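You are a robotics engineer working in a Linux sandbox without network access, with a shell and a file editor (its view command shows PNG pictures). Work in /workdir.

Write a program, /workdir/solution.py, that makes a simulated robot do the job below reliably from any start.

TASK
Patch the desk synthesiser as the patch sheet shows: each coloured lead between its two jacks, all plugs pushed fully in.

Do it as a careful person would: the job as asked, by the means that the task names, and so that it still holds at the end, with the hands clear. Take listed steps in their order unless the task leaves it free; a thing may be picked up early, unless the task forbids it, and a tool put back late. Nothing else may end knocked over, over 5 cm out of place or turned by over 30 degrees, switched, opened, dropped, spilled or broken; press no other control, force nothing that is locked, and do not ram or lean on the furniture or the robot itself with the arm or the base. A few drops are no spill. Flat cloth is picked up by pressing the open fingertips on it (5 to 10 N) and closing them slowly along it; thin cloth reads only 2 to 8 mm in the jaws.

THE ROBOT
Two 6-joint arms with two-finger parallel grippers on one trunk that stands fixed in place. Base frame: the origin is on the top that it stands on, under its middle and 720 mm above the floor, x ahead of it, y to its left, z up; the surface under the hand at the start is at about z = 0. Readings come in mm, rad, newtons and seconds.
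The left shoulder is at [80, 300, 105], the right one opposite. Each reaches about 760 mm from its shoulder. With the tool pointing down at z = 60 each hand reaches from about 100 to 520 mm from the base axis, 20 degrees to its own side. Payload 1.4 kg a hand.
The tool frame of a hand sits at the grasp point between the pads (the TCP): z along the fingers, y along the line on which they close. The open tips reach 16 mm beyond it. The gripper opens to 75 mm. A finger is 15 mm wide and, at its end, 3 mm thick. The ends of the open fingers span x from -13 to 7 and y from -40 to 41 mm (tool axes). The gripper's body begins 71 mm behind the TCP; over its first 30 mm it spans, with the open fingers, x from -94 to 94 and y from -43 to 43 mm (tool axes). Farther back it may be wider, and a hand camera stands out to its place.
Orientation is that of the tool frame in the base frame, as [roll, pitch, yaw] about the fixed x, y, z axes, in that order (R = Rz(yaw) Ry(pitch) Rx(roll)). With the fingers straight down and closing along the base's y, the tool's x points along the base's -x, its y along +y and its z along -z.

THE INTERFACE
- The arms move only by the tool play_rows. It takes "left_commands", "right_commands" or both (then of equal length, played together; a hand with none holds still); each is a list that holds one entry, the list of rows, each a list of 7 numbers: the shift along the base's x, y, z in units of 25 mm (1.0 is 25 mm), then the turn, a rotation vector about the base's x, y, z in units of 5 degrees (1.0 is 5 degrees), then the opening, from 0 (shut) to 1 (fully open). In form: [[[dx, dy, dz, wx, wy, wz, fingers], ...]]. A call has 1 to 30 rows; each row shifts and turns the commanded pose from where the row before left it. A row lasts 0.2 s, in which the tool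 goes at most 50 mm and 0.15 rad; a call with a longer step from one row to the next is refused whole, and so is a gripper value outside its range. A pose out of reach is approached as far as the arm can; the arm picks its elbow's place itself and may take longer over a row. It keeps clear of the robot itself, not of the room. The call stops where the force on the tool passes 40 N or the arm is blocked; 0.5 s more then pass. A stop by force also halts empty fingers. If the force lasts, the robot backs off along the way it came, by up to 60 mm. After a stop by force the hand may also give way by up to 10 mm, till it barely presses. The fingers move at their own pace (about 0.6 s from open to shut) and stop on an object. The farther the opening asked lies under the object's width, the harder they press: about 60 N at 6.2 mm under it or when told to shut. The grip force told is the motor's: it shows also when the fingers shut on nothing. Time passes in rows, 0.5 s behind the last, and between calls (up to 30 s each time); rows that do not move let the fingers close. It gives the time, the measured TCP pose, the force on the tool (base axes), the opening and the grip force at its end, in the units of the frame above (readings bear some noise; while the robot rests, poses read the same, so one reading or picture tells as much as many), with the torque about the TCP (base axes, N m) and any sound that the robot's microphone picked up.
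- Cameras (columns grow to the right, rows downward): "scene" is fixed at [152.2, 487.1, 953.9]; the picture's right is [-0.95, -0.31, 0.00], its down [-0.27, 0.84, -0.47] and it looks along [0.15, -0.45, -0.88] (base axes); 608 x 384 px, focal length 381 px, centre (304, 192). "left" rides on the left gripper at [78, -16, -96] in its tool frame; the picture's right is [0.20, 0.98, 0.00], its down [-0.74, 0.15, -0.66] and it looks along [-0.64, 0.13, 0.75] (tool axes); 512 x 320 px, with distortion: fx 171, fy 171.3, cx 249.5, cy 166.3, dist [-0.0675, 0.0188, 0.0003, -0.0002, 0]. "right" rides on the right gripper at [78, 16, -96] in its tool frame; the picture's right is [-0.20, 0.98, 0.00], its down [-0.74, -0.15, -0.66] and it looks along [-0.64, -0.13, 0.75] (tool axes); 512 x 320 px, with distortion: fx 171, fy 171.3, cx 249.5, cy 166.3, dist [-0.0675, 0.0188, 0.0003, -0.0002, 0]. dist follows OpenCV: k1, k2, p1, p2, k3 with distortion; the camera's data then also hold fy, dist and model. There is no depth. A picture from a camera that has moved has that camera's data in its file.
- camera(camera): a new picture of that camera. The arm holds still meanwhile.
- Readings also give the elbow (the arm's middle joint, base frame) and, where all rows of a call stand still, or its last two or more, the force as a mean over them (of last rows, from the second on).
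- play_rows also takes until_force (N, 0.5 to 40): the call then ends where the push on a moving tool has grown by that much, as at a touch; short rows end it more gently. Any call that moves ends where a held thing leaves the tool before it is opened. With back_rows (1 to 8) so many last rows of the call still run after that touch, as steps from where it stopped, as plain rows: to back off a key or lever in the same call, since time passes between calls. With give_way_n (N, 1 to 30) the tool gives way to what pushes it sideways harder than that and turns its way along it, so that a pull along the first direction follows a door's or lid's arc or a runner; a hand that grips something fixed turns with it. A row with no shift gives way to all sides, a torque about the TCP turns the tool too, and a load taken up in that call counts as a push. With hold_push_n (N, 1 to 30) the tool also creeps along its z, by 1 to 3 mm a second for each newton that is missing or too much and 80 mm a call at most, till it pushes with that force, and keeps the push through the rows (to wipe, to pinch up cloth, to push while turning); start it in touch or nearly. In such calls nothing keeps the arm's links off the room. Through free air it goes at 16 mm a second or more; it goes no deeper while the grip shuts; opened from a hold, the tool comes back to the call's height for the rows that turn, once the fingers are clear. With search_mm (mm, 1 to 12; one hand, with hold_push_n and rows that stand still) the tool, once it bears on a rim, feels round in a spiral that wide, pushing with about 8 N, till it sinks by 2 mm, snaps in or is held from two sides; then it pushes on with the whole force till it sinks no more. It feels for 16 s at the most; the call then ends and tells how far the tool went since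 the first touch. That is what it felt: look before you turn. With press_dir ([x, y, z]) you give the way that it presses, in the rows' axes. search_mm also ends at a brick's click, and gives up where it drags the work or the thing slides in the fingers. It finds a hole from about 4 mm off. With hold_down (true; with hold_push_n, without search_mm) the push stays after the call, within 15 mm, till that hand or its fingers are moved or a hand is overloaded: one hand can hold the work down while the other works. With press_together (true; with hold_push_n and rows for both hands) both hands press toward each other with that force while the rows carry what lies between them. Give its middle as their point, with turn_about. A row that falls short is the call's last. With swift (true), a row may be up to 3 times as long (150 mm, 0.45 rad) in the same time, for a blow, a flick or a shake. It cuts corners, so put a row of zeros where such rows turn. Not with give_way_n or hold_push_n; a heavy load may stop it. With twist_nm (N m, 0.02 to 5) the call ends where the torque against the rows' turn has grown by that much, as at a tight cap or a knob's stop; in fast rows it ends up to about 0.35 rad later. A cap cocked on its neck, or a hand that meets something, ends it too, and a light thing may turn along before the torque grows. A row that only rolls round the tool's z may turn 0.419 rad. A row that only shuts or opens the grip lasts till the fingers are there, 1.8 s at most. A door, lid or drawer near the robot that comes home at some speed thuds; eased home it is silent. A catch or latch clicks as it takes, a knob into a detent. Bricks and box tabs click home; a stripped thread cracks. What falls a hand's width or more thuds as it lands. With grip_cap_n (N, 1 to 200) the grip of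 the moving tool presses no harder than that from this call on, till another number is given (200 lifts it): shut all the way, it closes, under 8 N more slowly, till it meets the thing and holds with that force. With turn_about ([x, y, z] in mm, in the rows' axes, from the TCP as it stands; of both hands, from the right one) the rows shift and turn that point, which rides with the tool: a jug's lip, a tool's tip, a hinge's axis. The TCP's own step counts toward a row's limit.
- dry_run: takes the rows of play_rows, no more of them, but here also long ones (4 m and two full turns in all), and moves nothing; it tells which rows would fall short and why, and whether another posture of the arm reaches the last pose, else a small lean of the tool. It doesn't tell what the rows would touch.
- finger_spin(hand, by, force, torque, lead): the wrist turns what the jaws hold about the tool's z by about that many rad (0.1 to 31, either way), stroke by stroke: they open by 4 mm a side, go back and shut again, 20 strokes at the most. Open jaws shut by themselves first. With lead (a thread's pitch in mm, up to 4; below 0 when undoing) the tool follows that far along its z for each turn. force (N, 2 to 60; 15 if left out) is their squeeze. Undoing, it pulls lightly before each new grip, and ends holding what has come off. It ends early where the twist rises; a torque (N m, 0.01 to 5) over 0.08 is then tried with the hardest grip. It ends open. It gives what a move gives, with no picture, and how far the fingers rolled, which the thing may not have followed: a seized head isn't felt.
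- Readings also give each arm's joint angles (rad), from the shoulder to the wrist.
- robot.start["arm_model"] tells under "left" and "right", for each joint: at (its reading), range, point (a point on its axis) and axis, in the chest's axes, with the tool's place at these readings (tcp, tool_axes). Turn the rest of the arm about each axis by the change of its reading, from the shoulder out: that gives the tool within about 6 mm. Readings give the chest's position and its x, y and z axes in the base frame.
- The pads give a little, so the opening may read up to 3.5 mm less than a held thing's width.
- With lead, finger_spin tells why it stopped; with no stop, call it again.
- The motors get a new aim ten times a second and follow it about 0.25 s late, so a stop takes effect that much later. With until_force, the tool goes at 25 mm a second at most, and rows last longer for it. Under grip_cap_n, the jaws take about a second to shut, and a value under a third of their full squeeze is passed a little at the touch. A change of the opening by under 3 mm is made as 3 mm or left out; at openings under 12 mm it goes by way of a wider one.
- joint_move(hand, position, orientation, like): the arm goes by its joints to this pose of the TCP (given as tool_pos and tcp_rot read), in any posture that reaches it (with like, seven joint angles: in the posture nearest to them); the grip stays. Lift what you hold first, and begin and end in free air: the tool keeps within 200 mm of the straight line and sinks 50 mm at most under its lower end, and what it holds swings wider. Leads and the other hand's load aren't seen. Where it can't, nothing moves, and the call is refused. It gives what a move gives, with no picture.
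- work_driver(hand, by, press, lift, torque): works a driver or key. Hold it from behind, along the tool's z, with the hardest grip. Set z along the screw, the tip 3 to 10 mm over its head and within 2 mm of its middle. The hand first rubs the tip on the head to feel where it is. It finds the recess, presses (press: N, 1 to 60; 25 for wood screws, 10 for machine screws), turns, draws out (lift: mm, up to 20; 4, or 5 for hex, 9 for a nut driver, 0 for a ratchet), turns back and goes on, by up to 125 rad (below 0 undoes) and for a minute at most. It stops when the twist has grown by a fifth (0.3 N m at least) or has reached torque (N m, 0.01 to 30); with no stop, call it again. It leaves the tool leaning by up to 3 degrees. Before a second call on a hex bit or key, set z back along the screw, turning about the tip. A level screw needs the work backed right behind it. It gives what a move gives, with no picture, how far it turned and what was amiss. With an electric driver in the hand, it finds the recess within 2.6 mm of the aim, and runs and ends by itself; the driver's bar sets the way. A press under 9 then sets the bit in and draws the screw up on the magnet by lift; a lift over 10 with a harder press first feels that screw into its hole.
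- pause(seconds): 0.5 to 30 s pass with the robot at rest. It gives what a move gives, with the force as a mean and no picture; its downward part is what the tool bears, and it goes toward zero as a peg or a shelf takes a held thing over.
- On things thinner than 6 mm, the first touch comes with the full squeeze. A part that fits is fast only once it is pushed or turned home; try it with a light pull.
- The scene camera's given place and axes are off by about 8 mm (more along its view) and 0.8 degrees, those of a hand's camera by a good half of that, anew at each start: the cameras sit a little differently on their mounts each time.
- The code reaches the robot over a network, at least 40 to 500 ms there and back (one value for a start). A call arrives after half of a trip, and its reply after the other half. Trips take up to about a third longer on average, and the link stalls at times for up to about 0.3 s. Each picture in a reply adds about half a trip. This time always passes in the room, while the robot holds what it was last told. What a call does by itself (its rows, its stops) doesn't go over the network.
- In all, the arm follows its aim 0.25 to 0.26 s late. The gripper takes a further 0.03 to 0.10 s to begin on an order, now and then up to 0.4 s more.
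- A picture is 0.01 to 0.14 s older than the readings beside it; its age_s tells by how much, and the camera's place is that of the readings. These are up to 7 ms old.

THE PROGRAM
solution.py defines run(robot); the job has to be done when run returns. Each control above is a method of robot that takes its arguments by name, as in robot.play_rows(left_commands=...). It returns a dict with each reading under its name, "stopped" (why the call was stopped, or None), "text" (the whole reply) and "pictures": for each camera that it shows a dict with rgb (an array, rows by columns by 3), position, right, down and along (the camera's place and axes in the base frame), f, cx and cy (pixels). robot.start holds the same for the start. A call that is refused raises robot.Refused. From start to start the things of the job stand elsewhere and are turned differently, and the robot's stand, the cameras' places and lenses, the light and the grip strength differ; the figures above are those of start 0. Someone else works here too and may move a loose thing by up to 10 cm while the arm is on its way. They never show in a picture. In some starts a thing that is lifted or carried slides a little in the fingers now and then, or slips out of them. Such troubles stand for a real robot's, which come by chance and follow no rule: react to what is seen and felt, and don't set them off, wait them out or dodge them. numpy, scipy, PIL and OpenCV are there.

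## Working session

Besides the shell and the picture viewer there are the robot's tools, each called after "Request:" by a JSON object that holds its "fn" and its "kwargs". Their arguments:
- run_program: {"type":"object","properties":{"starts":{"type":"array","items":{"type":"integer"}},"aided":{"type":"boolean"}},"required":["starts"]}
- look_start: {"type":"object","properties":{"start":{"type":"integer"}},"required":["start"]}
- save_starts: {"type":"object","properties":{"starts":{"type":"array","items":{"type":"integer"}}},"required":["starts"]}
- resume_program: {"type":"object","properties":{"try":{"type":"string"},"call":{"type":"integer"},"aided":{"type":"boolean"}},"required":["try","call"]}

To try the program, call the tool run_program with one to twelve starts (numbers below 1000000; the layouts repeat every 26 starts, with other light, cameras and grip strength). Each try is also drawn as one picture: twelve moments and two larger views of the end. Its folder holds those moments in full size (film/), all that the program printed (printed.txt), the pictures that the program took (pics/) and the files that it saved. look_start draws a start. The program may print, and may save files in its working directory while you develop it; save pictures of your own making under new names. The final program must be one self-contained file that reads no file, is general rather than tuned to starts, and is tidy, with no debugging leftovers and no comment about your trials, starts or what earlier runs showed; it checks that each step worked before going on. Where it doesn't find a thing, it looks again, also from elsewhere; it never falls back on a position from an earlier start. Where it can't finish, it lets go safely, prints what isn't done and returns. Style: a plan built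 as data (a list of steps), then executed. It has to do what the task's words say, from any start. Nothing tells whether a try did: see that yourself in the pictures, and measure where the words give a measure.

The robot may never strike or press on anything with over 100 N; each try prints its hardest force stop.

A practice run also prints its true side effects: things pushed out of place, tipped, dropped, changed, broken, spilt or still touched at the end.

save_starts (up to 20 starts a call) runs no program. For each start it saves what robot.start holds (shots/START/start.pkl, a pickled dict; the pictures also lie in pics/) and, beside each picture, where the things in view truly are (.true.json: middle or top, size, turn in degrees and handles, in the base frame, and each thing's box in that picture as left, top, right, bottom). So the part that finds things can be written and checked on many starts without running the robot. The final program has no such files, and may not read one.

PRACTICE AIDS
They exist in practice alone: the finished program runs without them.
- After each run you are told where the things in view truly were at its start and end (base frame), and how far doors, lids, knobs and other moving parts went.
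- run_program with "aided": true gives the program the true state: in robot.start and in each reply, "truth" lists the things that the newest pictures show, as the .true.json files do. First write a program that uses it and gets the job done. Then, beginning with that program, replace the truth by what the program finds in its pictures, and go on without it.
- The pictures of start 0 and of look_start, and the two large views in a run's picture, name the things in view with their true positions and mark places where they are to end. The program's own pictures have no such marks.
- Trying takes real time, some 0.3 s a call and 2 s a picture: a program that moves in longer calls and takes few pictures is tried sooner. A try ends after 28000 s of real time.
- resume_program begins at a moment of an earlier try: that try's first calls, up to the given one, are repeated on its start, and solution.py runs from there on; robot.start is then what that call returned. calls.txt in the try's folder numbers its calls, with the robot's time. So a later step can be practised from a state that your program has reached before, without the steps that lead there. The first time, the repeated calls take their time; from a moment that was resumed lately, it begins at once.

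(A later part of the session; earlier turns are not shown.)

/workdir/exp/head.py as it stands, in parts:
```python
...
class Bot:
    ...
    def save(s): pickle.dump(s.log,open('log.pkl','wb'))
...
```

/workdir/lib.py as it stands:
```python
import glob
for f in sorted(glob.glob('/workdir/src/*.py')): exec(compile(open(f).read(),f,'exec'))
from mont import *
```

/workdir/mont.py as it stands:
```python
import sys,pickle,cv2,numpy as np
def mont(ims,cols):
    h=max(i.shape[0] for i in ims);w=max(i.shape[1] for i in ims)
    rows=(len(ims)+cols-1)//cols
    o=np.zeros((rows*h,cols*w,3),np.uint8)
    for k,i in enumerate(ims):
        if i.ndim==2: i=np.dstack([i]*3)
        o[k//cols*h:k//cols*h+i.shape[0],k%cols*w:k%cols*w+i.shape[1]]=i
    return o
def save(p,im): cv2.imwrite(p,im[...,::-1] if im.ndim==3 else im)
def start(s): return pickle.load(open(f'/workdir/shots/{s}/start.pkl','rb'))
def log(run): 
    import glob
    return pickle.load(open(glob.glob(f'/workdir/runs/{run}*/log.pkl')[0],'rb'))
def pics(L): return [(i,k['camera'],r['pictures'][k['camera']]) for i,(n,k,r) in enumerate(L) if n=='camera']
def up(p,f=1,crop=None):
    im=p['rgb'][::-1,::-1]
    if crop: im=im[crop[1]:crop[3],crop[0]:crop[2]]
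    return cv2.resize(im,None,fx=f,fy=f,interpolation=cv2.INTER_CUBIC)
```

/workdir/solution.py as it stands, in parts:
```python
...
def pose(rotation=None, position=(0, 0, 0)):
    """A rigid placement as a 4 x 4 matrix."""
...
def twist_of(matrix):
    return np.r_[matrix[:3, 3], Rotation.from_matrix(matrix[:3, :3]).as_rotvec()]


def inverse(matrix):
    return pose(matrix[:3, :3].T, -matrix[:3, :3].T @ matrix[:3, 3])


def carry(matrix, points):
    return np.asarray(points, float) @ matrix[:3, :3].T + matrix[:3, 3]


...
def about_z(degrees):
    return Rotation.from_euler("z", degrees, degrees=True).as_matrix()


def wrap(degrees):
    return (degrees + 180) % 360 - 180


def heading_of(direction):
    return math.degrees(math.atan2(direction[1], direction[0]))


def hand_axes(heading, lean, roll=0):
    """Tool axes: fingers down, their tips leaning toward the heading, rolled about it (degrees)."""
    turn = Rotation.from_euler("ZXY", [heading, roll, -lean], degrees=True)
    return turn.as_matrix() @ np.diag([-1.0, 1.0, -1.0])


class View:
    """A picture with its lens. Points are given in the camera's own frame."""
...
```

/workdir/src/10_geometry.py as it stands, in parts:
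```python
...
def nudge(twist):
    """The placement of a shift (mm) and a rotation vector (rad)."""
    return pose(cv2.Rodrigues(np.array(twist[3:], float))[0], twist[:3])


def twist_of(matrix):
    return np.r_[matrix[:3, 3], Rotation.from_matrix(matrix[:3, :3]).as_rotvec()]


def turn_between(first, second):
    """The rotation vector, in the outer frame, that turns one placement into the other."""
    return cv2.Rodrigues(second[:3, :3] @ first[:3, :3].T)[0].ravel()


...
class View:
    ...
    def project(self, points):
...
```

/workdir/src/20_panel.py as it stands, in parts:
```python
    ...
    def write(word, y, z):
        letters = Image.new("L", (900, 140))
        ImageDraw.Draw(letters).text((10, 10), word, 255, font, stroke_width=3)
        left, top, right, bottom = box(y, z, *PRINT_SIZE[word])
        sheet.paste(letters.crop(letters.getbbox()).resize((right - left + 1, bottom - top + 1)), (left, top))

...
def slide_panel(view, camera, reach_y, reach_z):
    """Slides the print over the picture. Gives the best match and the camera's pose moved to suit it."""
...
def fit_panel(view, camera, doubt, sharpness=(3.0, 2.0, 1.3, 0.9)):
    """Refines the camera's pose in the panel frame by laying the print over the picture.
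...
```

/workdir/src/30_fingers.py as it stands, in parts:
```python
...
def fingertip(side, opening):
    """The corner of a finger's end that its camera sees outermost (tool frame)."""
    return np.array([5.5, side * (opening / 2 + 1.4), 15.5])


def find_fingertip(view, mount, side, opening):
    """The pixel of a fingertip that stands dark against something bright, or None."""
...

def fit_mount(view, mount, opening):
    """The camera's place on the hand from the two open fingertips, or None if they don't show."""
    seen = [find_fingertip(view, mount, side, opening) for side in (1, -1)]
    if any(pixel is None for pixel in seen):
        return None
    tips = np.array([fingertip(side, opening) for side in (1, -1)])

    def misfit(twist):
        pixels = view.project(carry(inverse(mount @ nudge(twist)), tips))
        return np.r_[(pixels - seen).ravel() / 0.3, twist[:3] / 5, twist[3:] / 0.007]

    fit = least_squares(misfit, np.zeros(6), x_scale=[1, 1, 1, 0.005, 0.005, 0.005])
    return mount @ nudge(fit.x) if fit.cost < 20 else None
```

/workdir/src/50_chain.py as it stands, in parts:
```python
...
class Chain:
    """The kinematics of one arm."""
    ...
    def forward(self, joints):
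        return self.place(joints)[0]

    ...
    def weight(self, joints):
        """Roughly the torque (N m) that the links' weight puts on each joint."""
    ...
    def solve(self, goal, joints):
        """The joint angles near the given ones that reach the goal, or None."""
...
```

```bash
cd /workdir && cat > src/60_arm.py <<'E'
# ---------------------------------------------------------------- moving an arm

class Trouble(Exception):
    """A step did not work."""


Sighting = namedtuple("Sighting", "view joints camera")


class Arm:
    """One arm with its hand and camera. Poses are true poses, as far as the calibration knows them."""

    def __init__(self, robot, side):
        start = robot.start
        self.robot, self.side = robot, side
        self.outward = 1 if side == "left" else -1
        self.chain = Chain(start["arm_model"][side], pose(np.array(start["chest axes"]).T, start["chest position"]))
        self.errors = np.zeros(12)
        self.take(start)
        self.aim = self.reading
        self.fingers = min(self.opening, FULL_OPENING)
        self.told_mount = self.mount = inverse(self.reading) @ View(start["pictures"][side]).told

    def take(self, reply):
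        side = self.side
        self.reading = pose(Rotation.from_euler("xyz", reply[f"{side}_tcp_rot"]).as_matrix(), reply[f"{side}_tool_pos"])
        self.joints = self.joints_at(self.reading, np.array(reply[f"{side}_joint angles"])[self.chain.used])
        self.opening = reply[f"{side}_opening"]
        self.force = np.array(reply[f"{side}_wrist_force"], float)

    def joints_at(self, reading, guess):
        joints = self.chain.solve(reading, guess)
        return guess if joints is None else joints

    def joint_errors(self, joints):
        return self.errors[:6] + self.errors[6:] * self.chain.weight(joints)

    def true_pose(self, joints):
        return self.chain.forward(joints + self.joint_errors(joints))

    @property
    def tool(self):
        return self.true_pose(self.joints)

    def joints_for(self, goal):
        """The joint readings at which the tool truly has the given pose, or None."""
        guess = self.chain.rest.copy()
        bearing = heading_of(carry(goal, (0, 0, -130)) - self.chain.points[0])
        guess[0], guess[5] = math.radians(-bearing), math.radians(wrap(bearing + 90 - heading_of(goal[:3, 1])))
        joints = self.chain.solve(goal, guess)
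        return None if joints is None else joints - self.joint_errors(joints - self.joint_errors(joints))

    def room(self, *goals):
        return min(self.chain.room(self.joints_for(goal)) for goal in goals)

    def reading_for(self, goal):
        joints = self.joints_for(goal)
        if self.chain.room(joints) < 0:
            raise Trouble(f"the {self.side} hand can't reach {np.round(goal[:3, 3])}")
        return self.chain.forward(joints)

    def play(self, aims):
        """Leads the commanded pose through the given ones, a row each. Gives the sounds heard."""
        heard = ""
        for first in range(0, len(aims), 30):
            rows = []
            for aim in aims[first:first + 30]:
                rows.append([*((aim[:3, 3] - self.aim[:3, 3]) / 25).tolist(),
                             *(np.degrees(turn_between(self.aim, aim)) / 5).tolist(), float(self.fingers / FULL_OPENING)])
                self.aim = aim
            reply = self.robot.play_rows(**{f"{self.side}_commands": [rows]})
            self.take(reply)
            heard += str(reply.get("heard") or "")
            if reply["stopped"]:
                self.aim = self.reading
                raise Trouble(f"the {self.side} arm was stopped: {reply['stopped']}")
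        return heard

    def lead_through(self, aims, step):
        """Plays straight stretches from aim to aim, at the given length (mm) a row."""
        path = [self.aim]
        for aim in aims:
            last = path[-1]
            shift, turn = aim[:3, 3] - last[:3, 3], turn_between(last, aim)
            count = max(1, math.ceil(np.linalg.norm(shift) / step), math.ceil(np.linalg.norm(turn) / 0.12))
            path += [pose(cv2.Rodrigues(turn * part)[0] @ last[:3, :3], last[:3, 3] + shift * part)
                     for part in np.arange(1, count + 1) / count]
        return self.play(path[1:])

    def travel(self, *goals, step=35):
        """Goes through free air by way of the given poses."""
        self.lead_through([self.reading_for(goal) for goal in goals], step)
        if np.linalg.norm(self.aim[:3, 3] - self.reading[:3, 3]) > 20:
            self.aim = self.reading
            raise Trouble(f"the {self.side} arm fell short of {np.round(goals[-1][:3, 3])}")

    def shift(self, goal, step=8):
        """Moves the command by what the tool lacks to the goal."""
        self.lead_through([self.reading_for(goal) @ inverse(self.reading) @ self.aim], step)

    def grip(self, opening):
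        self.fingers = opening
        self.play([self.aim] * 2)

    def look(self):
        view = View(self.robot.camera(camera=self.side)["pictures"][self.side])
        self.reading = view.told @ inverse(self.told_mount)
        self.joints = self.joints_at(self.reading, self.joints)
        return Sighting(view, self.joints, self.tool @ self.mount)
E
python3 - <<'E'
p='/workdir/src/20_panel.py'; s=open(p).read()
s+='''

def search_panel(view, camera, panel, reach, turn):
    """Finds the panel within reach (mm) and turn (degrees) of where it is thought to be, or gives None."""
    def attempt(depth, yaw, roll):
        moved = pose(Rotation.from_euler("xz", [roll, yaw], degrees=True).as_matrix(), (depth, 0, 0))
        return *slide_panel(view, moved @ inverse(panel) @ camera, 2 * round(reach / 2) + 10, 24), depth, yaw

    def spread(half, step):
        return np.arange(-round(half / step), round(half / step) + 1) * step

    ranked = sorted((attempt(depth, yaw, 0) for depth in spread(reach, 8) for yaw in spread(turn, 4)),
                    key=lambda found: -found[0])
    for _, _, depth, yaw in ranked[:3]:
        finer = (attempt(depth + more, yaw + swing, roll) for more in (-4, 0, 4) for swing in (-2, 0, 2)
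                 for roll in (-3, -1.5, 0, 1.5, 3))
        fit = fit_panel(view, max(finer, key=lambda found: found[0])[1], (15, 0.06))
        if fit.support > 0.33:
            return fit
    return None
'''
open(p,'w').write(s)
E
cat > exp/devlog.py <<'E'
import pickle as _pickle, time as _time, traceback as _tb
class _Log:
    def __init__(s,robot):
        s._r=robot; s.start=robot.start; s.Refused=robot.Refused; s.log=[('start',{},robot.start)]
    def __getattr__(s,name):
        def f(**k):
            r=getattr(s._r,name)(**k); s.log.append((name,k,r)); return r
        return f
_LOG=None
def dbg(*a): print('[%d]'%(len(_LOG.log)-1),*[np.round(x,2) if isinstance(x,(np.ndarray,float,np.floating)) else x for x in a])
def note(kind,**k): _LOG.log[-1][2].setdefault('notes',[]).append((kind,k))
_run=run
def run(robot):
    global _LOG
    np.set_printoptions(linewidth=200,suppress=True)
    _LOG=_Log(robot); t=_time.time()
    try: _run(_LOG)
    except Exception: _tb.print_exc(file=__import__('sys').stdout)
    finally:
        _pickle.dump(_LOG.log,open('log.pkl','wb')); print('calls',len(_LOG.log),'real %.0f s'%(_time.time()-t),'cpu %.0f'%_time.process_time())
E
cat > exp/gather.py <<'E'
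def run(robot):
    arms=[Arm(robot,s) for s in ('left','right')]
    def at(x,y,z,head,lean,roll=0): return pose(hand_axes(head,lean,roll),(x,y,z))
    for a in arms: a.travel(at(330,a.outward*330,190,0,30))
    panel=pose(None,(335,50,0))
    for a in arms:
        o=a.outward
        for op,y,head in ((75,300,0),(45,230,-10)):
            a.fingers=op; a.travel(at(400,o*y,290,o*head,76)); s=a.look(); note('tips',opening=a.opening)
        a.fingers=75
        a.travel(at(300,o*200,160,0,45),at(240,o*110+30,125,0,45)); s=a.look()
        fit=search_panel(s.view,s.camera,panel,110,16); dbg(a.side,fit and fit.support)
        P=s.camera@inverse(fit.camera); panel=pose(about_z(heading_of(P[:3,0])),(*P[:2,3],0)); dbg(twist_of(P)*[1,1,1,57.3,57.3,57.3]); note('cal',fit=tuple(fit))
        for v in ((-60,o*150,75,0,28),(-90,o*290,100,-o*45,25),(-70,o*60,110,o*25,18),(-60,-o*30,70,0,35)):
            g=panel@at(*v)
            if a.room(g)<.05: dbg('skip',v); continue
            a.travel(g); s=a.look(); fit=search_panel(s.view,s.camera,panel,8,0); dbg(v,fit and fit.support)
            if fit: note('cal',fit=tuple(fit))
        a.travel(panel@at(-70,o*60,190,0,40))
        a.travel(panel@at(40,o*50,280,0,65)); a.look(); note('sheet')
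        a.travel(panel@at(-70,o*60,190,0,40))
        for v in ((330,o*290,135,0,8),(480,o*330,130,0,22),(400,o*430,140,0,15)):
            a.travel(at(*v)); a.look(); note('survey')
        a.travel(at(330,o*330,190,0,30))
E
cat > mk.sh <<'E'
#!/bin/bash
# dev build: mk.sh [experiment]
cd /workdir; python3 - "$@" <<'P'
import glob,sys
parts=[open(f).read().strip('\n') for f in sorted(glob.glob('src/*.py'))+sys.argv[1:]+['exp/devlog.py']]
open('solution.py','w').write('\n\n\n'.join(parts)+'\n')
P
python3 -m py_compile solution.py
E
chmod +x mk.sh; ./mk.sh exp/gather.py; python3 - <<'E'
import sys; sys.path.insert(0,'/workdir')
from lib import *
class R: pass
r=R(); r.start=start(2); print(r.start.keys())
for side in ('left','right'):
  a=Arm(r,side); o=a.outward
  def at(x,y,z,head,lean,roll=0): return pose(hand_axes(head,lean,roll),(x,y,z))
  print([round(a.room(at(*v)),2) for v in ((330,o*330,190,0,30),(400,o*300,290,0,76),(400,o*230,290,-o*10,76),(300,o*200,160,0,45),(240,o*110+30,125,0,45),(330,o*290,135,0,8),(480,o*330,130,0,22),(400,o*430,140,0,15),(375,50+o*50,280,0,65),(265,50+o*60,190,0,40),(425,106+o*50,280,0,65),(315,106+o*60,190,0,40))])
L=log('006_start0'); i,h,p=pics(L)[0]; v=View(p); t=time.time(); f=search_panel(v,v.told,pose(None,(335,50,0)),110,16); print(time.time()-t,f and f.support,p['position'])
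E
```

```text
dict_keys(['stopped', 'text', 'clock', 'left_tool_pos', 'left_tcp_rot', 'left_wrist_force', 'left_moment', 'left_opening', 'left_grip_force', 'left_joint angles', 'left_elbow', 'right_tool_pos', 'right_tcp_rot', 'right_wrist_force', 'right_moment', 'right_opening', 'right_grip_force', 'right_joint angles', 'right_elbow', 'chest position', 'chest axes', 'pictures', 'arm_model'])
[np.float64(0.48), np.float64(0.84), np.float64(0.84), np.float64(0.77), np.float64(0.67), np.float64(0.3), np.float64(0.45), np.float64(0.35), np.float64(0.64), np.float64(0.44), np.float64(0.66), np.float64(0.6)]
[np.float64(0.48), np.float64(0.84), np.float64(0.84), np.float64(0.77), np.float64(0.66), np.float64(0.3), np.float64(0.45), np.float64(0.35), np.float64(0.47), np.float64(0.35), np.float64(0.26), np.float64(0.32)]Traceback (most recent call last):
  File "<stdin>", line 9, in <module>
NameError: name 'time' is not defined. Did you forget to import 'time'?
```

```bash
cd /workdir && sed -i 's/^import glob$/import glob, time/' lib.py && python3 - <<'E'
import sys; sys.path.insert(0,'/workdir')
from lib import *
L=log('006_start0')
for i,h,p in pics(L)[:3]:
  v=View(p); t=time.time(); f=search_panel(v,v.told,pose(None,(335,50,0)),110,16); print(time.time()-t,f and f.support,p['position'])
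E
```

```text
1.9254746437072754 0.9670590162277222 [117.5 117.6 141.6]
1.3315553665161133 0.6747466325759888 [175.7 170.2 104.9]
1.0992753505706787 0.9992777705192566 [173.6   1.3 102.3]
```

Request:
{"fn": "run_program", "kwargs": {"starts": [5,18], "aided": true}}

```text
start 5: the program ran to its end; ended at 79 s after 52 calls; force stops 0; side effects: none; picture: runs/010_start5/film.png
truly, at the start (base frame, mm): red patch lead middle [327.0, 302.0, 3.0]; red plug middle [417.0, 384.0, 6.0], turned -62.0 degrees; red plug middle [442.0, 352.0, 6.0], turned -56.0 degrees; yellow patch lead middle [244.0, -253.0, 3.0]; yellow plug middle [367.0, -263.0, 6.0], turned -104.0 degrees; yellow plug middle [358.0, -302.0, 6.0], turned -104.0 degrees; blue patch lead middle [293.0, 305.0, 5.0]; blue plug middle [418.0, 298.0, 6.0], turned -99.0 degrees; blue plug middle [407.0, 262.0, 6.0], turned -104.0 degrees; green patch lead middle [335.0, -373.0, 3.0]; green plug middle [450.0, -328.0, 6.0], turned -78.0 degrees; green plug middle [458.0, -367.0, 6.0], turned -77.0 degrees; orange patch lead middle [441.0, -383.0, 4.0]; orange plug middle [562.0, -355.0, 6.0], turned -88.0 degrees; orange plug middle [564.0, -395.0, 6.0], turned -88.0 degrees; diffuser block middle [400.0, 523.0, 53.0], turned -90.0 degrees
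truly, at the end (base frame, mm): red patch lead middle [327.0, 302.0, 3.0]; red plug middle [417.0, 384.0, 6.0], turned -62.0 degrees; red plug middle [442.0, 352.0, 6.0], turned -56.0 degrees; yellow patch lead middle [244.0, -253.0, 3.0]; yellow plug middle [367.0, -263.0, 6.0], turned -104.0 degrees; yellow plug middle [358.0, -302.0, 6.0], turned -104.0 degrees; blue patch lead middle [293.0, 305.0, 5.0]; blue plug middle [418.0, 298.0, 6.0], turned -99.0 degrees; blue plug middle [407.0, 262.0, 6.0], turned -104.0 degrees; green patch lead middle [335.0, -373.0, 3.0]; green plug middle [450.0, -328.0, 6.0], turned -78.0 degrees; green plug middle [458.0, -367.0, 6.0], turned -77.0 degrees; orange patch lead middle [441.0, -383.0, 4.0]; orange plug middle [562.0, -355.0, 6.0], turned -88.0 degrees; orange plug middle [564.0, -395.0, 6.0], turned -88.0 degrees; diffuser block middle [400.0, 523.0, 53.0], turned -90.0 degrees
[8] left 0.89
[8] [357.74  -7.07  23.04  -4.22  -0.17  -1.94]
[10] (-60, 150, 75, 0, 28) 0.7
[12] (-90, 290, 100, -45, 25) 0.46
[14] (-70, 60, 110, 25, 18) 0.79
[16] (-60, -30, 70, 0, 35) 0.94
[33] right 0.95
[33] [359.63 -17.79 -10.22   0.49   2.17  -8.32]
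[35] (-60, -150, 75, 0, 28) 0.76
[37] (-90, -290, 100, 45, 25) None
[39] (-70, -60, 110, -25, 18) 0.77
[41] (-60, 30, 70, 0, 35) 0.95
calls 53 real 108 s cpu 9

start 18: the program ran to its end; ended at 48 s after 33 calls; force stops 0; side effects: none; picture: runs/010_start18/film.png
truly, at the start (base frame, mm): red patch lead middle [237.0, 341.0, 3.0]; red plug middle [355.0, 303.0, 6.0], turned -117.0 degrees; red plug middle [337.0, 267.0, 6.0], turned -117.0 degrees; yellow patch lead middle [307.0, -356.0, 3.0]; yellow plug middle [423.0, -313.0, 6.0], turned -79.0 degrees; yellow plug middle [431.0, -352.0, 6.0], turned -79.0 degrees; blue patch lead middle [352.0, 254.0, 3.0]; blue plug middle [470.0, 287.0, 6.0], turned -117.0 degrees; blue plug middle [453.0, 251.0, 6.0], turned -117.0 degrees; green patch lead middle [397.0, -444.0, 3.0]; green plug middle [501.0, -377.0, 6.0], turned -66.0 degrees; green plug middle [517.0, -414.0, 6.0], turned -66.0 degrees; orange patch lead middle [220.0, -479.0, 3.0]; orange plug middle [341.0, -504.0, 6.0], turned -111.0 degrees; orange plug middle [327.0, -541.0, 6.0], turned -111.0 degrees; diffuser block middle [400.0, 473.0, 53.0], turned -90.0 degrees
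truly, at the end (base frame, mm): red patch lead middle [237.0, 341.0, 3.0]; red plug middle [355.0, 303.0, 6.0], turned -117.0 degrees; red plug middle [337.0, 267.0, 6.0], turned -117.0 degrees; yellow patch lead middle [307.0, -356.0, 3.0]; yellow plug middle [423.0, -313.0, 6.0], turned -79.0 degrees; yellow plug middle [431.0, -352.0, 6.0], turned -79.0 degrees; blue patch lead middle [352.0, 254.0, 3.0]; blue plug middle [470.0, 287.0, 6.0], turned -117.0 degrees; blue plug middle [453.0, 251.0, 6.0], turned -117.0 degrees; green patch lead middle [397.0, -444.0, 3.0]; green plug middle [501.0, -377.0, 6.0], turned -66.0 degrees; green plug middle [517.0, -414.0, 6.0], turned -66.0 degrees; orange patch lead middle [220.0, -479.0, 3.0]; orange plug middle [341.0, -504.0, 6.0], turned -111.0 degrees; orange plug middle [327.0, -541.0, 6.0], turned -111.0 degrees; desk synthesiser middle [403.0, -63.0, 36.0], turned -96.0 degrees
[8] left 0.63
[8] [322.15 -60.18   0.57   2.04   0.82  -7.81]
[10] (-60, 150, 75, 0, 28) 0.68
[12] (-90, 290, 100, -45, 25) None
[14] (-70, 60, 110, 25, 18) 0.7
[16] (-60, -30, 70, 0, 35) 0.87
[33] right None
Traceback (most recent call last):
  File "solution.py", line 509, in run
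    try: _run(_LOG)
         ~~~~^^^^^^
  File "solution.py", line 479, in run
    P=s.camera@inverse(fit.camera); panel=pose(about_z(heading_of(P[:3,0])),(*P[:2,3],0)); dbg(twist_of(P)*[1,1,1,57.3,57.3,57.3]); note('cal',fit=tuple(fit))
                       ^^^^^^^^^^
AttributeError: 'NoneType' object has no attribute 'camera'
calls 34 real 70 s cpu 8
```

```bash
cd /workdir && python3 - <<'E'
from lib import *
L=log('010_start5'); L2=log('010_start18')
P=[p for i,h,p in pics(L)]; Q=[p for i,h,p in pics(L2)]
print(len(P),len(Q))
save('tmp/a.png',mont([up(p) for p in [P[0],P[1],P[2],P[4],P[7],P[8],P[9],P[10],P[15],P[18],P[19],P[20],Q[4],Q[7],Q[13]]],3))
E
```

```text
22 14
```

View /workdir/tmp/a.png

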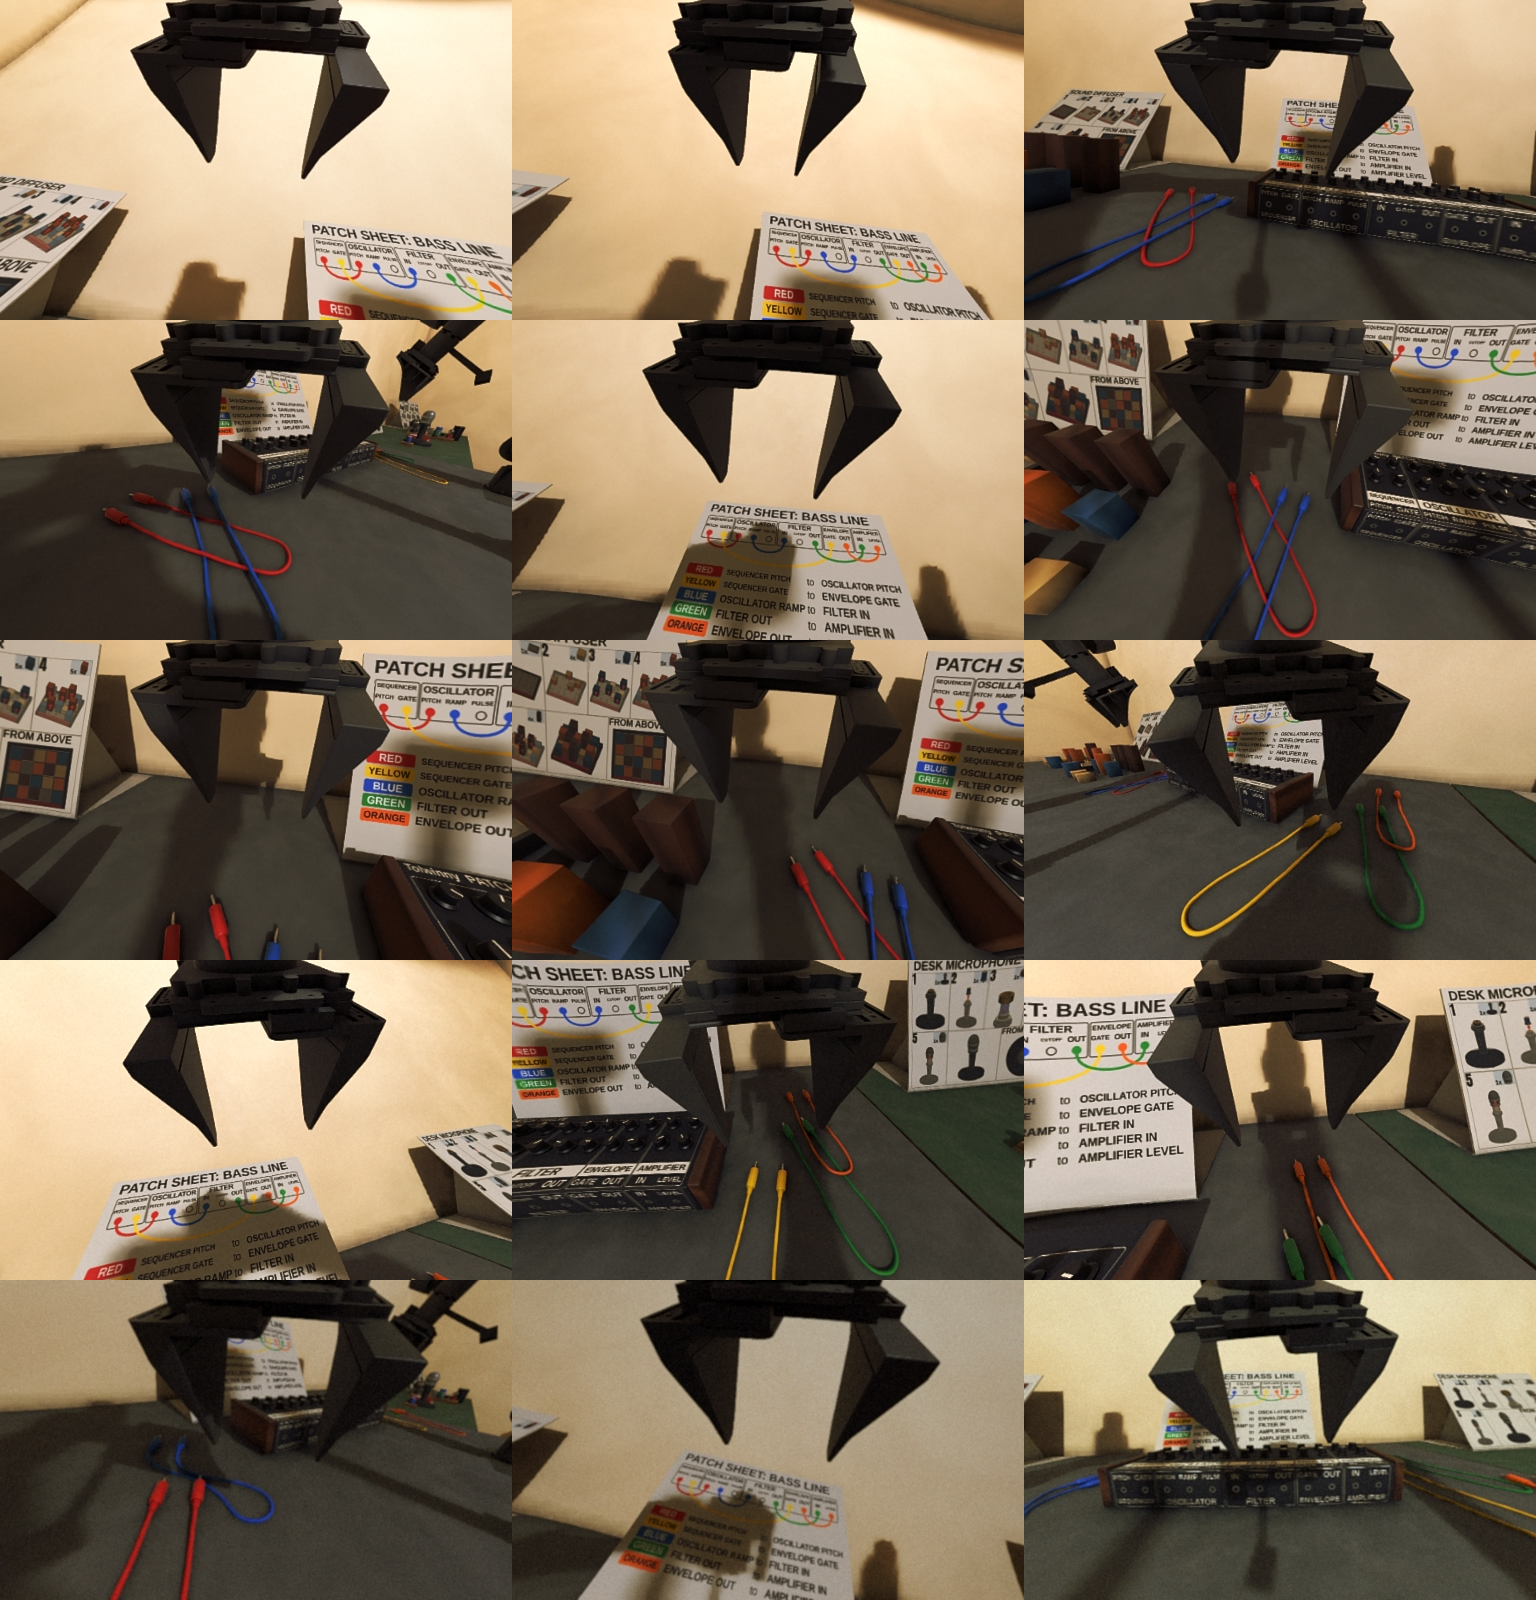

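```bash
cd /workdir && cat > exp/ps.py <<'E'
import sys; sys.path.insert(0,'/workdir')
from lib import *
np.set_printoptions(linewidth=200,suppress=True,precision=2)
L=log('010_start18'); i,h,p=pics(L)[13]; v=View(p)
panel=pose(about_z(-6),(337,-56,0))
R=[]
for d in range(-40,41,8):
  for yaw in range(-12,13,2):
    for roll in (-4,-2,0,2,4):
        moved = pose(Rotation.from_euler("xz", [roll, yaw], degrees=True).as_matrix(), (d, 0, 0))
        s,c=slide_panel(v,moved@inverse(panel)@v.told,100,40); R.append((s,d,yaw,roll,c))
R.sort(key=lambda r:-r[0])
for r in R[:6]:
    f=fit_panel(v,r[4],(15,.06)); print(r[:4],f.support,twist_of(v.told@inverse(f.camera))*[1,1,1,57,57,57])
print([r[:4] for r in R if r[3]==0][:5]); print(np.percentile([r[0] for r in R],[50,90]))
E
python3 exp/ps.py
```

```text
(0.591698408126831, 0, 8, -4) 0.9346901774406433 [341.02 -29.25  22.41   6.73  -1.49  -8.31]
(0.572380542755127, -8, 8, -4) 0.9347405433654785 [341.03 -29.25  22.4    6.73  -1.49  -8.31]
(0.5573619604110718, 8, 8, -4) 0.934716522693634 [341.02 -29.25  22.41   6.73  -1.5   -8.31]
(0.5512189865112305, 0, 10, -4) 0.9347297549247742 [341.03 -29.24  22.41   6.73  -1.51  -8.32]
(0.5404708385467529, -8, 10, -4) 0.5054803490638733 [347.74 -30.82  19.6    5.94  -0.32 -10.74]
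(0.5218994617462158, 8, 10, -4) 0.9346705675125122 [341.02 -29.24  22.41   6.73  -1.51  -8.32]
[(0.24274910986423492, 32, 12, 0), (0.24245551228523254, 24, 12, 0), (0.22842611372470856, -16, 12, 0), (0.20588944852352142, 40, 12, 0), (0.20546427369117737, -24, 12, 0)]
[0.12 0.23]
```

```bash
cd /workdir && python3 - <<'E'
p='/workdir/src/20_panel.py'; s=open(p).read()
s=s[:s.index('def search_panel')]+'''def search_panel(view, camera, panel, reach, turn, tilt):
    """Finds the panel within reach (mm), turn and tilt (degrees) of where it is thought to be, or gives None."""
    def attempt(depth, yaw, roll):
        moved = pose(Rotation.from_euler("xz", [roll, yaw], degrees=True).as_matrix(), (depth, 0, 0))
        slide = 2 * round(reach / 2) + 10, 2 * round(2 * tilt) + 10
        return *slide_panel(view, moved @ inverse(panel) @ camera, *slide), depth, yaw, roll

    def spread(half, step):
        return np.arange(-round(half / step), round(half / step) + 1) * step

    ranked = sorted((attempt(depth, yaw, roll) for depth in spread(reach, 12) for yaw in spread(turn, 4)
                     for roll in spread(tilt, 3)), key=lambda found: -found[0])
    for _, _, depth, yaw, roll in ranked[:4]:
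        finer = (attempt(depth + more, yaw + swing, roll + rock)
                 for more in (-5, 0, 5) for swing in (-2, 0, 2) for rock in (-1.5, 0, 1.5))
        fit = fit_panel(view, max(finer, key=lambda found: found[0])[1], (15, 0.06))
        if fit.support > 0.33:
            return fit
    return None
'''
open(p,'w').write(s)
p='/workdir/src/30_fingers.py'; s=open(p).read()
s=s[:s.index('def fit_mount')].rstrip()+'\n'
open(p,'w').write(s)
p='/workdir/src/60_arm.py'; s=open(p).read()
s=s.replace('''        self.errors = np.zeros(12)
''','''        self.errors = np.zeros(len(ERROR_SPREAD))
        self.tips, self.fits = [], []
''')
s=s.replace('''self.told_mount = self.mount = inverse''','''self.told_mount = inverse''')
s=s.replace('''        return self.errors[:6] + self.errors[6:] * self.chain.weight(joints)

    def true_pose(self, joints):
        return self.chain.forward(joints + self.joint_errors(joints))
''','''        return self.errors[:6] + self.errors[6:12] * self.chain.weight(joints)

    def true_pose(self, joints):
        return pose(None, self.errors[18:]) @ self.chain.forward(joints + self.joint_errors(joints))

    @property
    def mount(self):
        return self.told_mount @ nudge(self.errors[12:18])
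''')
s=s.replace("joints = self.chain.solve(goal, guess)\n        return None if","joints = self.chain.solve(pose(None, -self.errors[18:]) @ goal, guess)\n        return None if")
s=s.replace('''Sighting = namedtuple''','''# What the readings may be off by: each joint's zero, its sag per N m, the camera's mount, the arm's foot.
ERROR_SPREAD = np.repeat([0.04, 0.04, 0.008, 0.012, 5.0, 0.008, 1.5], 3)

Sighting = namedtuple''')
s+='''

def calibrate(arms, panel):
    """Fits the arms' errors to their views of the panel and of their fingertips.

    Gives the panel's pose and the largest misfit of a view (in units of its expected scatter).
    """
    scatter = np.diag(np.repeat([0.7, 0.004], 3) ** 2)
    views = [(arm, joints, inverse(fit.camera),
              np.linalg.inv(np.linalg.cholesky(np.linalg.inv(fit.information + np.eye(6) * 1e-4) + scatter)))
             for arm in arms for joints, fit in arm.fits]
    spread = np.r_[100, 100, 0.3, np.tile(ERROR_SPREAD, len(arms))]

    def placed(values):
        return panel @ nudge([values[0], values[1], 0, 0, 0, values[2]])

    def misfit(scaled):
        values = scaled * spread
        for arm, errors in zip(arms, np.split(values[3:], len(arms))):
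            arm.errors = errors
        to_panel = inverse(placed(values))
        parts = [whiten @ twist_of(seen @ to_panel @ arm.true_pose(joints) @ arm.mount)
                 for arm, joints, seen, whiten in views]
        for arm in arms:
            for view, point, pixel in arm.tips:
                off = (view.project(carry(inverse(arm.mount), point)) - pixel) / 0.4
                parts.append(off / (1 + off @ off / 9) ** 0.4)
        return np.concatenate(parts + [scaled])

    best = least_squares(misfit, np.r_[0, 0, 0, np.concatenate([arm.errors for arm in arms])] / spread,
                         method="lm", ftol=1e-3).x
    worst = np.linalg.norm(misfit(best)[:6 * len(views)].reshape(-1, 6), axis=1).max(initial=0)
    return placed(best * spread), worst
'''
open(p,'w').write(s)
E
cat > exp/gather.py <<'E'
def run(robot):
    arms=[Arm(robot,s) for s in ('left','right')]
    def at(x,y,z,head,lean,roll=0): return pose(hand_axes(head,lean,roll),(x,y,z))
    for a in arms: a.travel(at(330,a.outward*320,190,0,30))
    panel=pose(None,(335,20,0))
    for a in arms:
        o=a.outward
        for op,y,head in ((75,300,0),(45,230,-10)):
            a.fingers=op; a.travel(at(400,o*y,290,o*head,76)); s=a.look(); note('tips',opening=a.opening)
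            for side in (1,-1):
                px=find_fingertip(s.view,a.told_mount,side,a.opening)
                if px is not None: a.tips.append((s.view,fingertip(side,a.opening),px))
        a.fingers=30
        a.travel(at(300,o*200,170,0,45),at(240,o*110+20,135,0,45)); s=a.look()
        fit=search_panel(s.view,s.camera,panel,110,18,9); dbg(a.side,len(a.tips),fit and fit.support)
        a.fits.append((s.joints,fit)); note('cal',fit=tuple(fit)); panel,worst=calibrate(arms,panel); dbg(twist_of(panel)*[1,1,1,57.3,57.3,57.3],worst)
        for v in ((-60,o*150,90,0,28),(-90,o*240,100,-o*30,28),(-70,o*60,110,o*22,20),(-60,-o*30,70,0,35)):
            g=panel@at(*v)
            if a.room(g)<.05: dbg('skip',v); continue
            a.travel(g); s=a.look(); fit=search_panel(s.view,s.camera,panel,16,4,3)
            if fit:
                e=twist_of(inverse(panel@fit.camera)@s.camera)*[1,1,1,57.3,57.3,57.3]
                note('cal',fit=tuple(fit)); a.fits.append((s.joints,fit)); panel,worst=calibrate(arms,panel); dbg(v,fit.support,e,worst)
            else: dbg(v,'none')
        a.fingers=75
        a.travel(panel@at(-70,o*60,190,0,40))
        a.travel(panel@at(60,o*150,285,-o*12,68)); a.look(); note('sheet')
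        a.travel(at(330,o*300,190,0,30))
        for v in ((330,o*290,140,0,8),(450,o*310,140,0,18)):
            a.travel(at(*v)); a.look(); note('survey',camera=a.tool@a.mount,tool=a.tool)
        a.travel(at(330,o*320,190,0,30))
    for a in arms: dbg(a.side,np.degrees(a.errors[:12]),a.errors[12:15],np.degrees(a.errors[15:18]),a.errors[18:])
    note('final',errors=[a.errors for a in arms],panel=panel)
    dbg(twist_of(panel)*[1,1,1,57.3,57.3,57.3])
E
./mk.sh exp/gather.py; grep -n "def twist_of" -A2 src/10_geometry.py; sed -i 's/return np.r_\[matrix\[:3, 3\], Rotation.from_matrix(matrix\[:3, :3\]).as_rotvec()\]/return np.r_[matrix[:3, 3], Rotation.from_matrix(matrix[:3, :3]).as_rotvec()]/' src/10_geometry.py
```

```text
17:def twist_of(matrix):
18-    return np.r_[matrix[:3, 3], Rotation.from_matrix(matrix[:3, :3]).as_rotvec()]
19-
```

Request:
{"fn": "run_program", "kwargs": {"starts": [9,18,24], "aided": true}}

```text
start 9: the program ran to its end; ended at 84 s after 46 calls; force stops 0; side effects: none; picture: runs/011_start9/film.png
truly, at the start (base frame, mm): red patch lead middle [252.0, 201.0, 3.0]; red plug middle [344.0, 284.0, 6.0], turned -57.0 degrees; red plug middle [365.0, 250.0, 6.0], turned -57.0 degrees; yellow patch lead middle [238.0, -334.0, 3.0]; yellow plug middle [360.0, -359.0, 6.0], turned -111.0 degrees; yellow plug middle [345.0, -397.0, 6.0], turned -111.0 degrees; blue patch lead middle [313.0, 240.0, 7.0]; blue plug middle [433.0, 214.0, 6.0], turned -112.0 degrees; blue plug middle [418.0, 177.0, 6.0], turned -112.0 degrees; green patch lead middle [307.0, -492.0, 3.0]; green plug middle [422.0, -445.0, 6.0], turned -77.0 degrees; green plug middle [431.0, -484.0, 6.0], turned -77.0 degrees; orange patch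 lead middle [287.0, -606.0, 3.0]; orange plug middle [395.0, -546.0, 6.0], turned -70.0 degrees; orange plug middle [409.0, -583.0, 6.0], turned -70.0 degrees; diffuser block middle [350.0, 423.0, 53.0], turned -90.0 degrees
truly, at the end (base frame, mm): red patch lead middle [252.0, 201.0, 3.0]; red plug middle [344.0, 284.0, 6.0], turned -57.0 degrees; red plug middle [365.0, 250.0, 6.0], turned -57.0 degrees; yellow patch lead middle [238.0, -334.0, 3.0]; yellow plug middle [360.0, -359.0, 6.0], turned -111.0 degrees; yellow plug middle [345.0, -397.0, 6.0], turned -111.0 degrees; blue patch lead middle [313.0, 240.0, 7.0]; blue plug middle [433.0, 214.0, 6.0], turned -112.0 degrees; blue plug middle [418.0, 177.0, 6.0], turned -112.0 degrees; green patch lead middle [307.0, -492.0, 3.0]; green plug middle [422.0, -445.0, 6.0], turned -77.0 degrees; green plug middle [431.0, -484.0, 6.0], turned -77.0 degrees; orange patch lead middle [287.0, -606.0, 3.0]; orange plug middle [395.0, -546.0, 6.0], turned -70.0 degrees; orange plug middle [409.0, -583.0, 6.0], turned -70.0 degrees; diffuser block middle [350.0, 423.0, 53.0], turned -90.0 degrees
[8] left 4 0.54
[8] [318.66 -95.08   0.     0.     0.     3.9 ] 0.18
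[10] (-60, 150, 90, 0, 28) 0.72 [ 0.14  1.25  1.39  0.76 -0.51 -0.06] 1.05
[12] (-90, 240, 100, -30, 28) 0.84 [ 1.34  0.17 -0.84 -0.02  0.38  0.1 ] 1.5
[12] skip (-70, 60, 110, 22, 20)
[14] (-60, -30, 70, 0, 35) 0.96 [-1.48  1.82  0.15  0.6  -0.51 -0.09] 2.15
[29] right 4 0.93
[29] [321.37 -90.47   0.     0.     0.     4.16] 2.13
[31] (-60, -150, 90, 0, 28) 0.75 [-4.13  3.56  2.12  0.27 -0.51 -0.61] 2.14
[33] (-90, -240, 100, 30, 28) 0.45 [-1.78  0.98 -0.87  0.18 -0.12 -0.21] 2.14
[35] (-70, -60, 110, -22, 20) 0.68 [ 2.54  1.22 -0.51  0.46 -0.52 -0.96] 2.17
[37] (-60, 30, 70, 0, 35) 0.93 [-0.35  0.12 -1.67  0.42  0.09  0.04] 2.22
[46] left [-0.22  0.61  0.65  1.47  2.27 -0.61  0.    0.04  0.13 -0.36  0.03 -0.01] [-0.7   4.95  2.52] [-0.62  0.03 -0.34] [ 0.04 -1.97  0.06]
[46] right [ 0.79 -0.33  0.22  1.09  1.5  -0.86  0.    0.1   0.   -0.   -0.06  0.  ] [-1.72 -6.09 -0.68] [-0.52  0.07  0.1 ] [-0.04  1.97 -0.33]
[46] [318.55 -97.12   0.     0.     0.     3.64]
calls 47 real 129 s cpu 26

start 18: the program ran to its end; ended at 65 s after 34 calls; force stops 0; side effects: none; picture: runs/011_start18/film.png
truly, at the start (base frame, mm): red patch lead middle [237.0, 341.0, 3.0]; red plug middle [355.0, 303.0, 6.0], turned -117.0 degrees; red plug middle [337.0, 267.0, 6.0], turned -117.0 degrees; yellow patch lead middle [307.0, -356.0, 3.0]; yellow plug middle [423.0, -313.0, 6.0], turned -79.0 degrees; yellow plug middle [431.0, -352.0, 6.0], turned -79.0 degrees; blue patch lead middle [352.0, 254.0, 3.0]; blue plug middle [470.0, 287.0, 6.0], turned -117.0 degrees; blue plug middle [453.0, 251.0, 6.0], turned -117.0 degrees; green patch lead middle [397.0, -444.0, 3.0]; green plug middle [501.0, -377.0, 6.0], turned -66.0 degrees; green plug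 middle [517.0, -414.0, 6.0], turned -66.0 degrees; orange patch lead middle [220.0, -479.0, 3.0]; orange plug middle [341.0, -504.0, 6.0], turned -111.0 degrees; orange plug middle [327.0, -541.0, 6.0], turned -111.0 degrees; diffuser block middle [400.0, 473.0, 53.0], turned -90.0 degrees
truly, at the end (base frame, mm): red patch lead middle [237.0, 341.0, 3.0]; red plug middle [355.0, 303.0, 6.0], turned -117.0 degrees; red plug middle [337.0, 267.0, 6.0], turned -117.0 degrees; yellow patch lead middle [307.0, -356.0, 3.0]; yellow plug middle [423.0, -313.0, 6.0], turned -79.0 degrees; yellow plug middle [431.0, -352.0, 6.0], turned -79.0 degrees; blue patch lead middle [352.0, 254.0, 3.0]; blue plug middle [470.0, 287.0, 6.0], turned -117.0 degrees; blue plug middle [453.0, 251.0, 6.0], turned -117.0 degrees; green patch lead middle [397.0, -444.0, 3.0]; green plug middle [501.0, -377.0, 6.0], turned -66.0 degrees; green plug middle [517.0, -414.0, 6.0], turned -66.0 degrees; orange patch lead middle [220.0, -479.0, 3.0]; orange plug middle [341.0, -504.0, 6.0], turned -111.0 degrees; orange plug middle [327.0, -541.0, 6.0], turned -111.0 degrees; diffuser block middle [400.0, 473.0, 53.0], turned -90.0 degrees
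[8] left 4 0.67
[8] [334.99 -59.72   0.     0.     0.    -6.29] 0.41
[10] (-60, 150, 90, 0, 28) 0.68 [ 2.57  1.88  0.06 -0.09 -0.32 -0.14] 0.86
[12] (-90, 240, 100, -30, 28) 0.57 [ 1.86 -2.5  -1.32 -0.4   0.04  0.29] 1.23
[14] (-70, 60, 110, 22, 20) 0.66 [-2.12  1.8  -0.41  0.66 -0.31  0.45] 2.17
[16] (-60, -30, 70, 0, 35) 0.92 [-1.26  1.6  -0.18  0.11 -0.04 -0.11] 2.2
[31] right 4 0.94
[31] [324.03 -64.55   0.     0.     0.    -7.6 ] 2.21
[33] (-60, -150, 90, 0, 28) 0.82 [-0.43 -2.14  0.42  0.13 -0.82 -0.92] 2.21
Traceback (most recent call last):
  File "solution.py", line 546, in run
    try: _run(_LOG)
         ~~~~^^^^^^
  File "solution.py", line 513, in run
    a.travel(g); s=a.look(); fit=search_panel(s.view,s.camera,panel,16,4,3)
    ~~~~~~~~^^^
  File "solution.py", line 444, in travel
    raise Trouble(f"the {self.side} arm fell short of {np.round(goals[-1][:3, 3])}")
<run_path>.Trouble: the right arm fell short of [ 202. -291.  100.]
calls 35 real 102 s cpu 23

start 24: the program ran to its end; ended at 95 s after 48 calls; force stops 0; side effects: none; picture: runs/011_start24/film.png
truly, at the start (base frame, mm): red patch lead middle [457.0, 283.0, 38.0]; red plug middle [539.0, 359.0, 6.0], turned -59.0 degrees; red plug middle [561.0, 324.0, 6.0], turned -59.0 degrees; yellow patch lead middle [216.0, -291.0, 3.0]; yellow plug middle [315.0, -217.0, 6.0], turned -62.0 degrees; yellow plug middle [334.0, -252.0, 6.0], turned -62.0 degrees; blue patch lead middle [337.0, 367.0, 3.0]; blue plug middle [460.0, 380.0, 6.0], turned -93.0 degrees; blue plug middle [458.0, 340.0, 6.0], turned -93.0 degrees; green patch lead middle [328.0, -284.0, 6.0]; green plug middle [451.0, -285.0, 6.0], turned -101.0 degrees; green plug middle [443.0, -324.0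, 6.0], turned -101.0 degrees; orange patch lead middle [380.0, -447.0, 3.0]; orange plug middle [484.0, -379.0, 6.0], turned -66.0 degrees; orange plug middle [500.0, -416.0, 6.0], turned -66.0 degrees; desk synthesiser middle [419.0, 57.0, 36.0], turned -87.0 degrees
truly, at the end (base frame, mm): red patch lead middle [457.0, 283.0, 38.0]; red plug middle [539.0, 359.0, 6.0], turned -59.0 degrees; red plug middle [561.0, 324.0, 6.0], turned -59.0 degrees; yellow patch lead middle [216.0, -291.0, 3.0]; yellow plug middle [315.0, -217.0, 6.0], turned -62.0 degrees; yellow plug middle [334.0, -252.0, 6.0], turned -62.0 degrees; blue patch lead middle [337.0, 367.0, 3.0]; blue plug middle [460.0, 380.0, 6.0], turned -93.0 degrees; blue plug middle [458.0, 340.0, 6.0], turned -93.0 degrees; green patch lead middle [328.0, -284.0, 6.0]; green plug middle [451.0, -285.0, 6.0], turned -101.0 degrees; green plug middle [443.0, -324.0, 6.0], turned -101.0 degrees; orange patch lead middle [380.0, -447.0, 3.0]; orange plug middle [484.0, -379.0, 6.0], turned -66.0 degrees; orange plug middle [500.0, -416.0, 6.0], turned -66.0 degrees; diffuser block middle [400.0, 573.0, 53.0], turned -90.0 degrees
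[8] left 4 0.98
[8] [371.93  74.     0.     0.     0.     7.02] 0.42
[10] (-60, 150, 90, 0, 28) 0.69 [-8.56  0.41 -2.86  1.65  1.39  1.22] 1.28
[12] (-90, 240, 100, -30, 28) 0.78 [ 1.6   0.24 -1.17  0.8  -0.03 -0.49] 1.43
[14] (-70, 60, 110, 22, 20) 0.69 [-1.04  2.11 -1.41  0.32 -0.2   0.37] 1.84
[16] (-60, -30, 70, 0, 35) 0.96 [-0.48  0.88 -1.49  0.22 -0.24 -0.21] 1.94
[31] right 4 0.89
[31] [355.01  40.05   0.     0.     0.    -0.07] 1.94
[33] (-60, -150, 90, 0, 28) 0.8 [ 2.66 -0.94 -1.53  0.36 -0.89 -0.43] 1.94
[35] (-90, -240, 100, 30, 28) 0.66 [-2.18 -2.12 -0.18 -0.15 -0.35 -0.35] 1.95
[37] (-70, -60, 110, -22, 20) 0.74 [ 1.52  0.74 -2.73  0.23 -0.1  -0.39] 1.96
[39] (-60, 30, 70, 0, 35) 0.95 [-0.67 -0.06 -2.56  0.08  0.21  0.18] 2.0
[48] left [ 2.7  -0.85 -0.2  -4.94 -0.34 -4.2   0.    0.08  0.07  0.37  0.1   0.03] [-0.16  0.92 12.99] [-0.45 -0.01 -0.16] [-0.23 -1.72 -0.56]
[48] right [-3.02 -0.66  0.68  1.65 -1.12 -4.41  0.    0.05  0.06 -0.06 -0.07 -0.  ] [ 3.08 -1.81 -8.14] [0.02 0.38 0.24] [ 0.23  1.72 -0.17]
[48] [356.89  39.73   0.     0.     0.     0.54]
calls 49 real 138 s cpu 27
```

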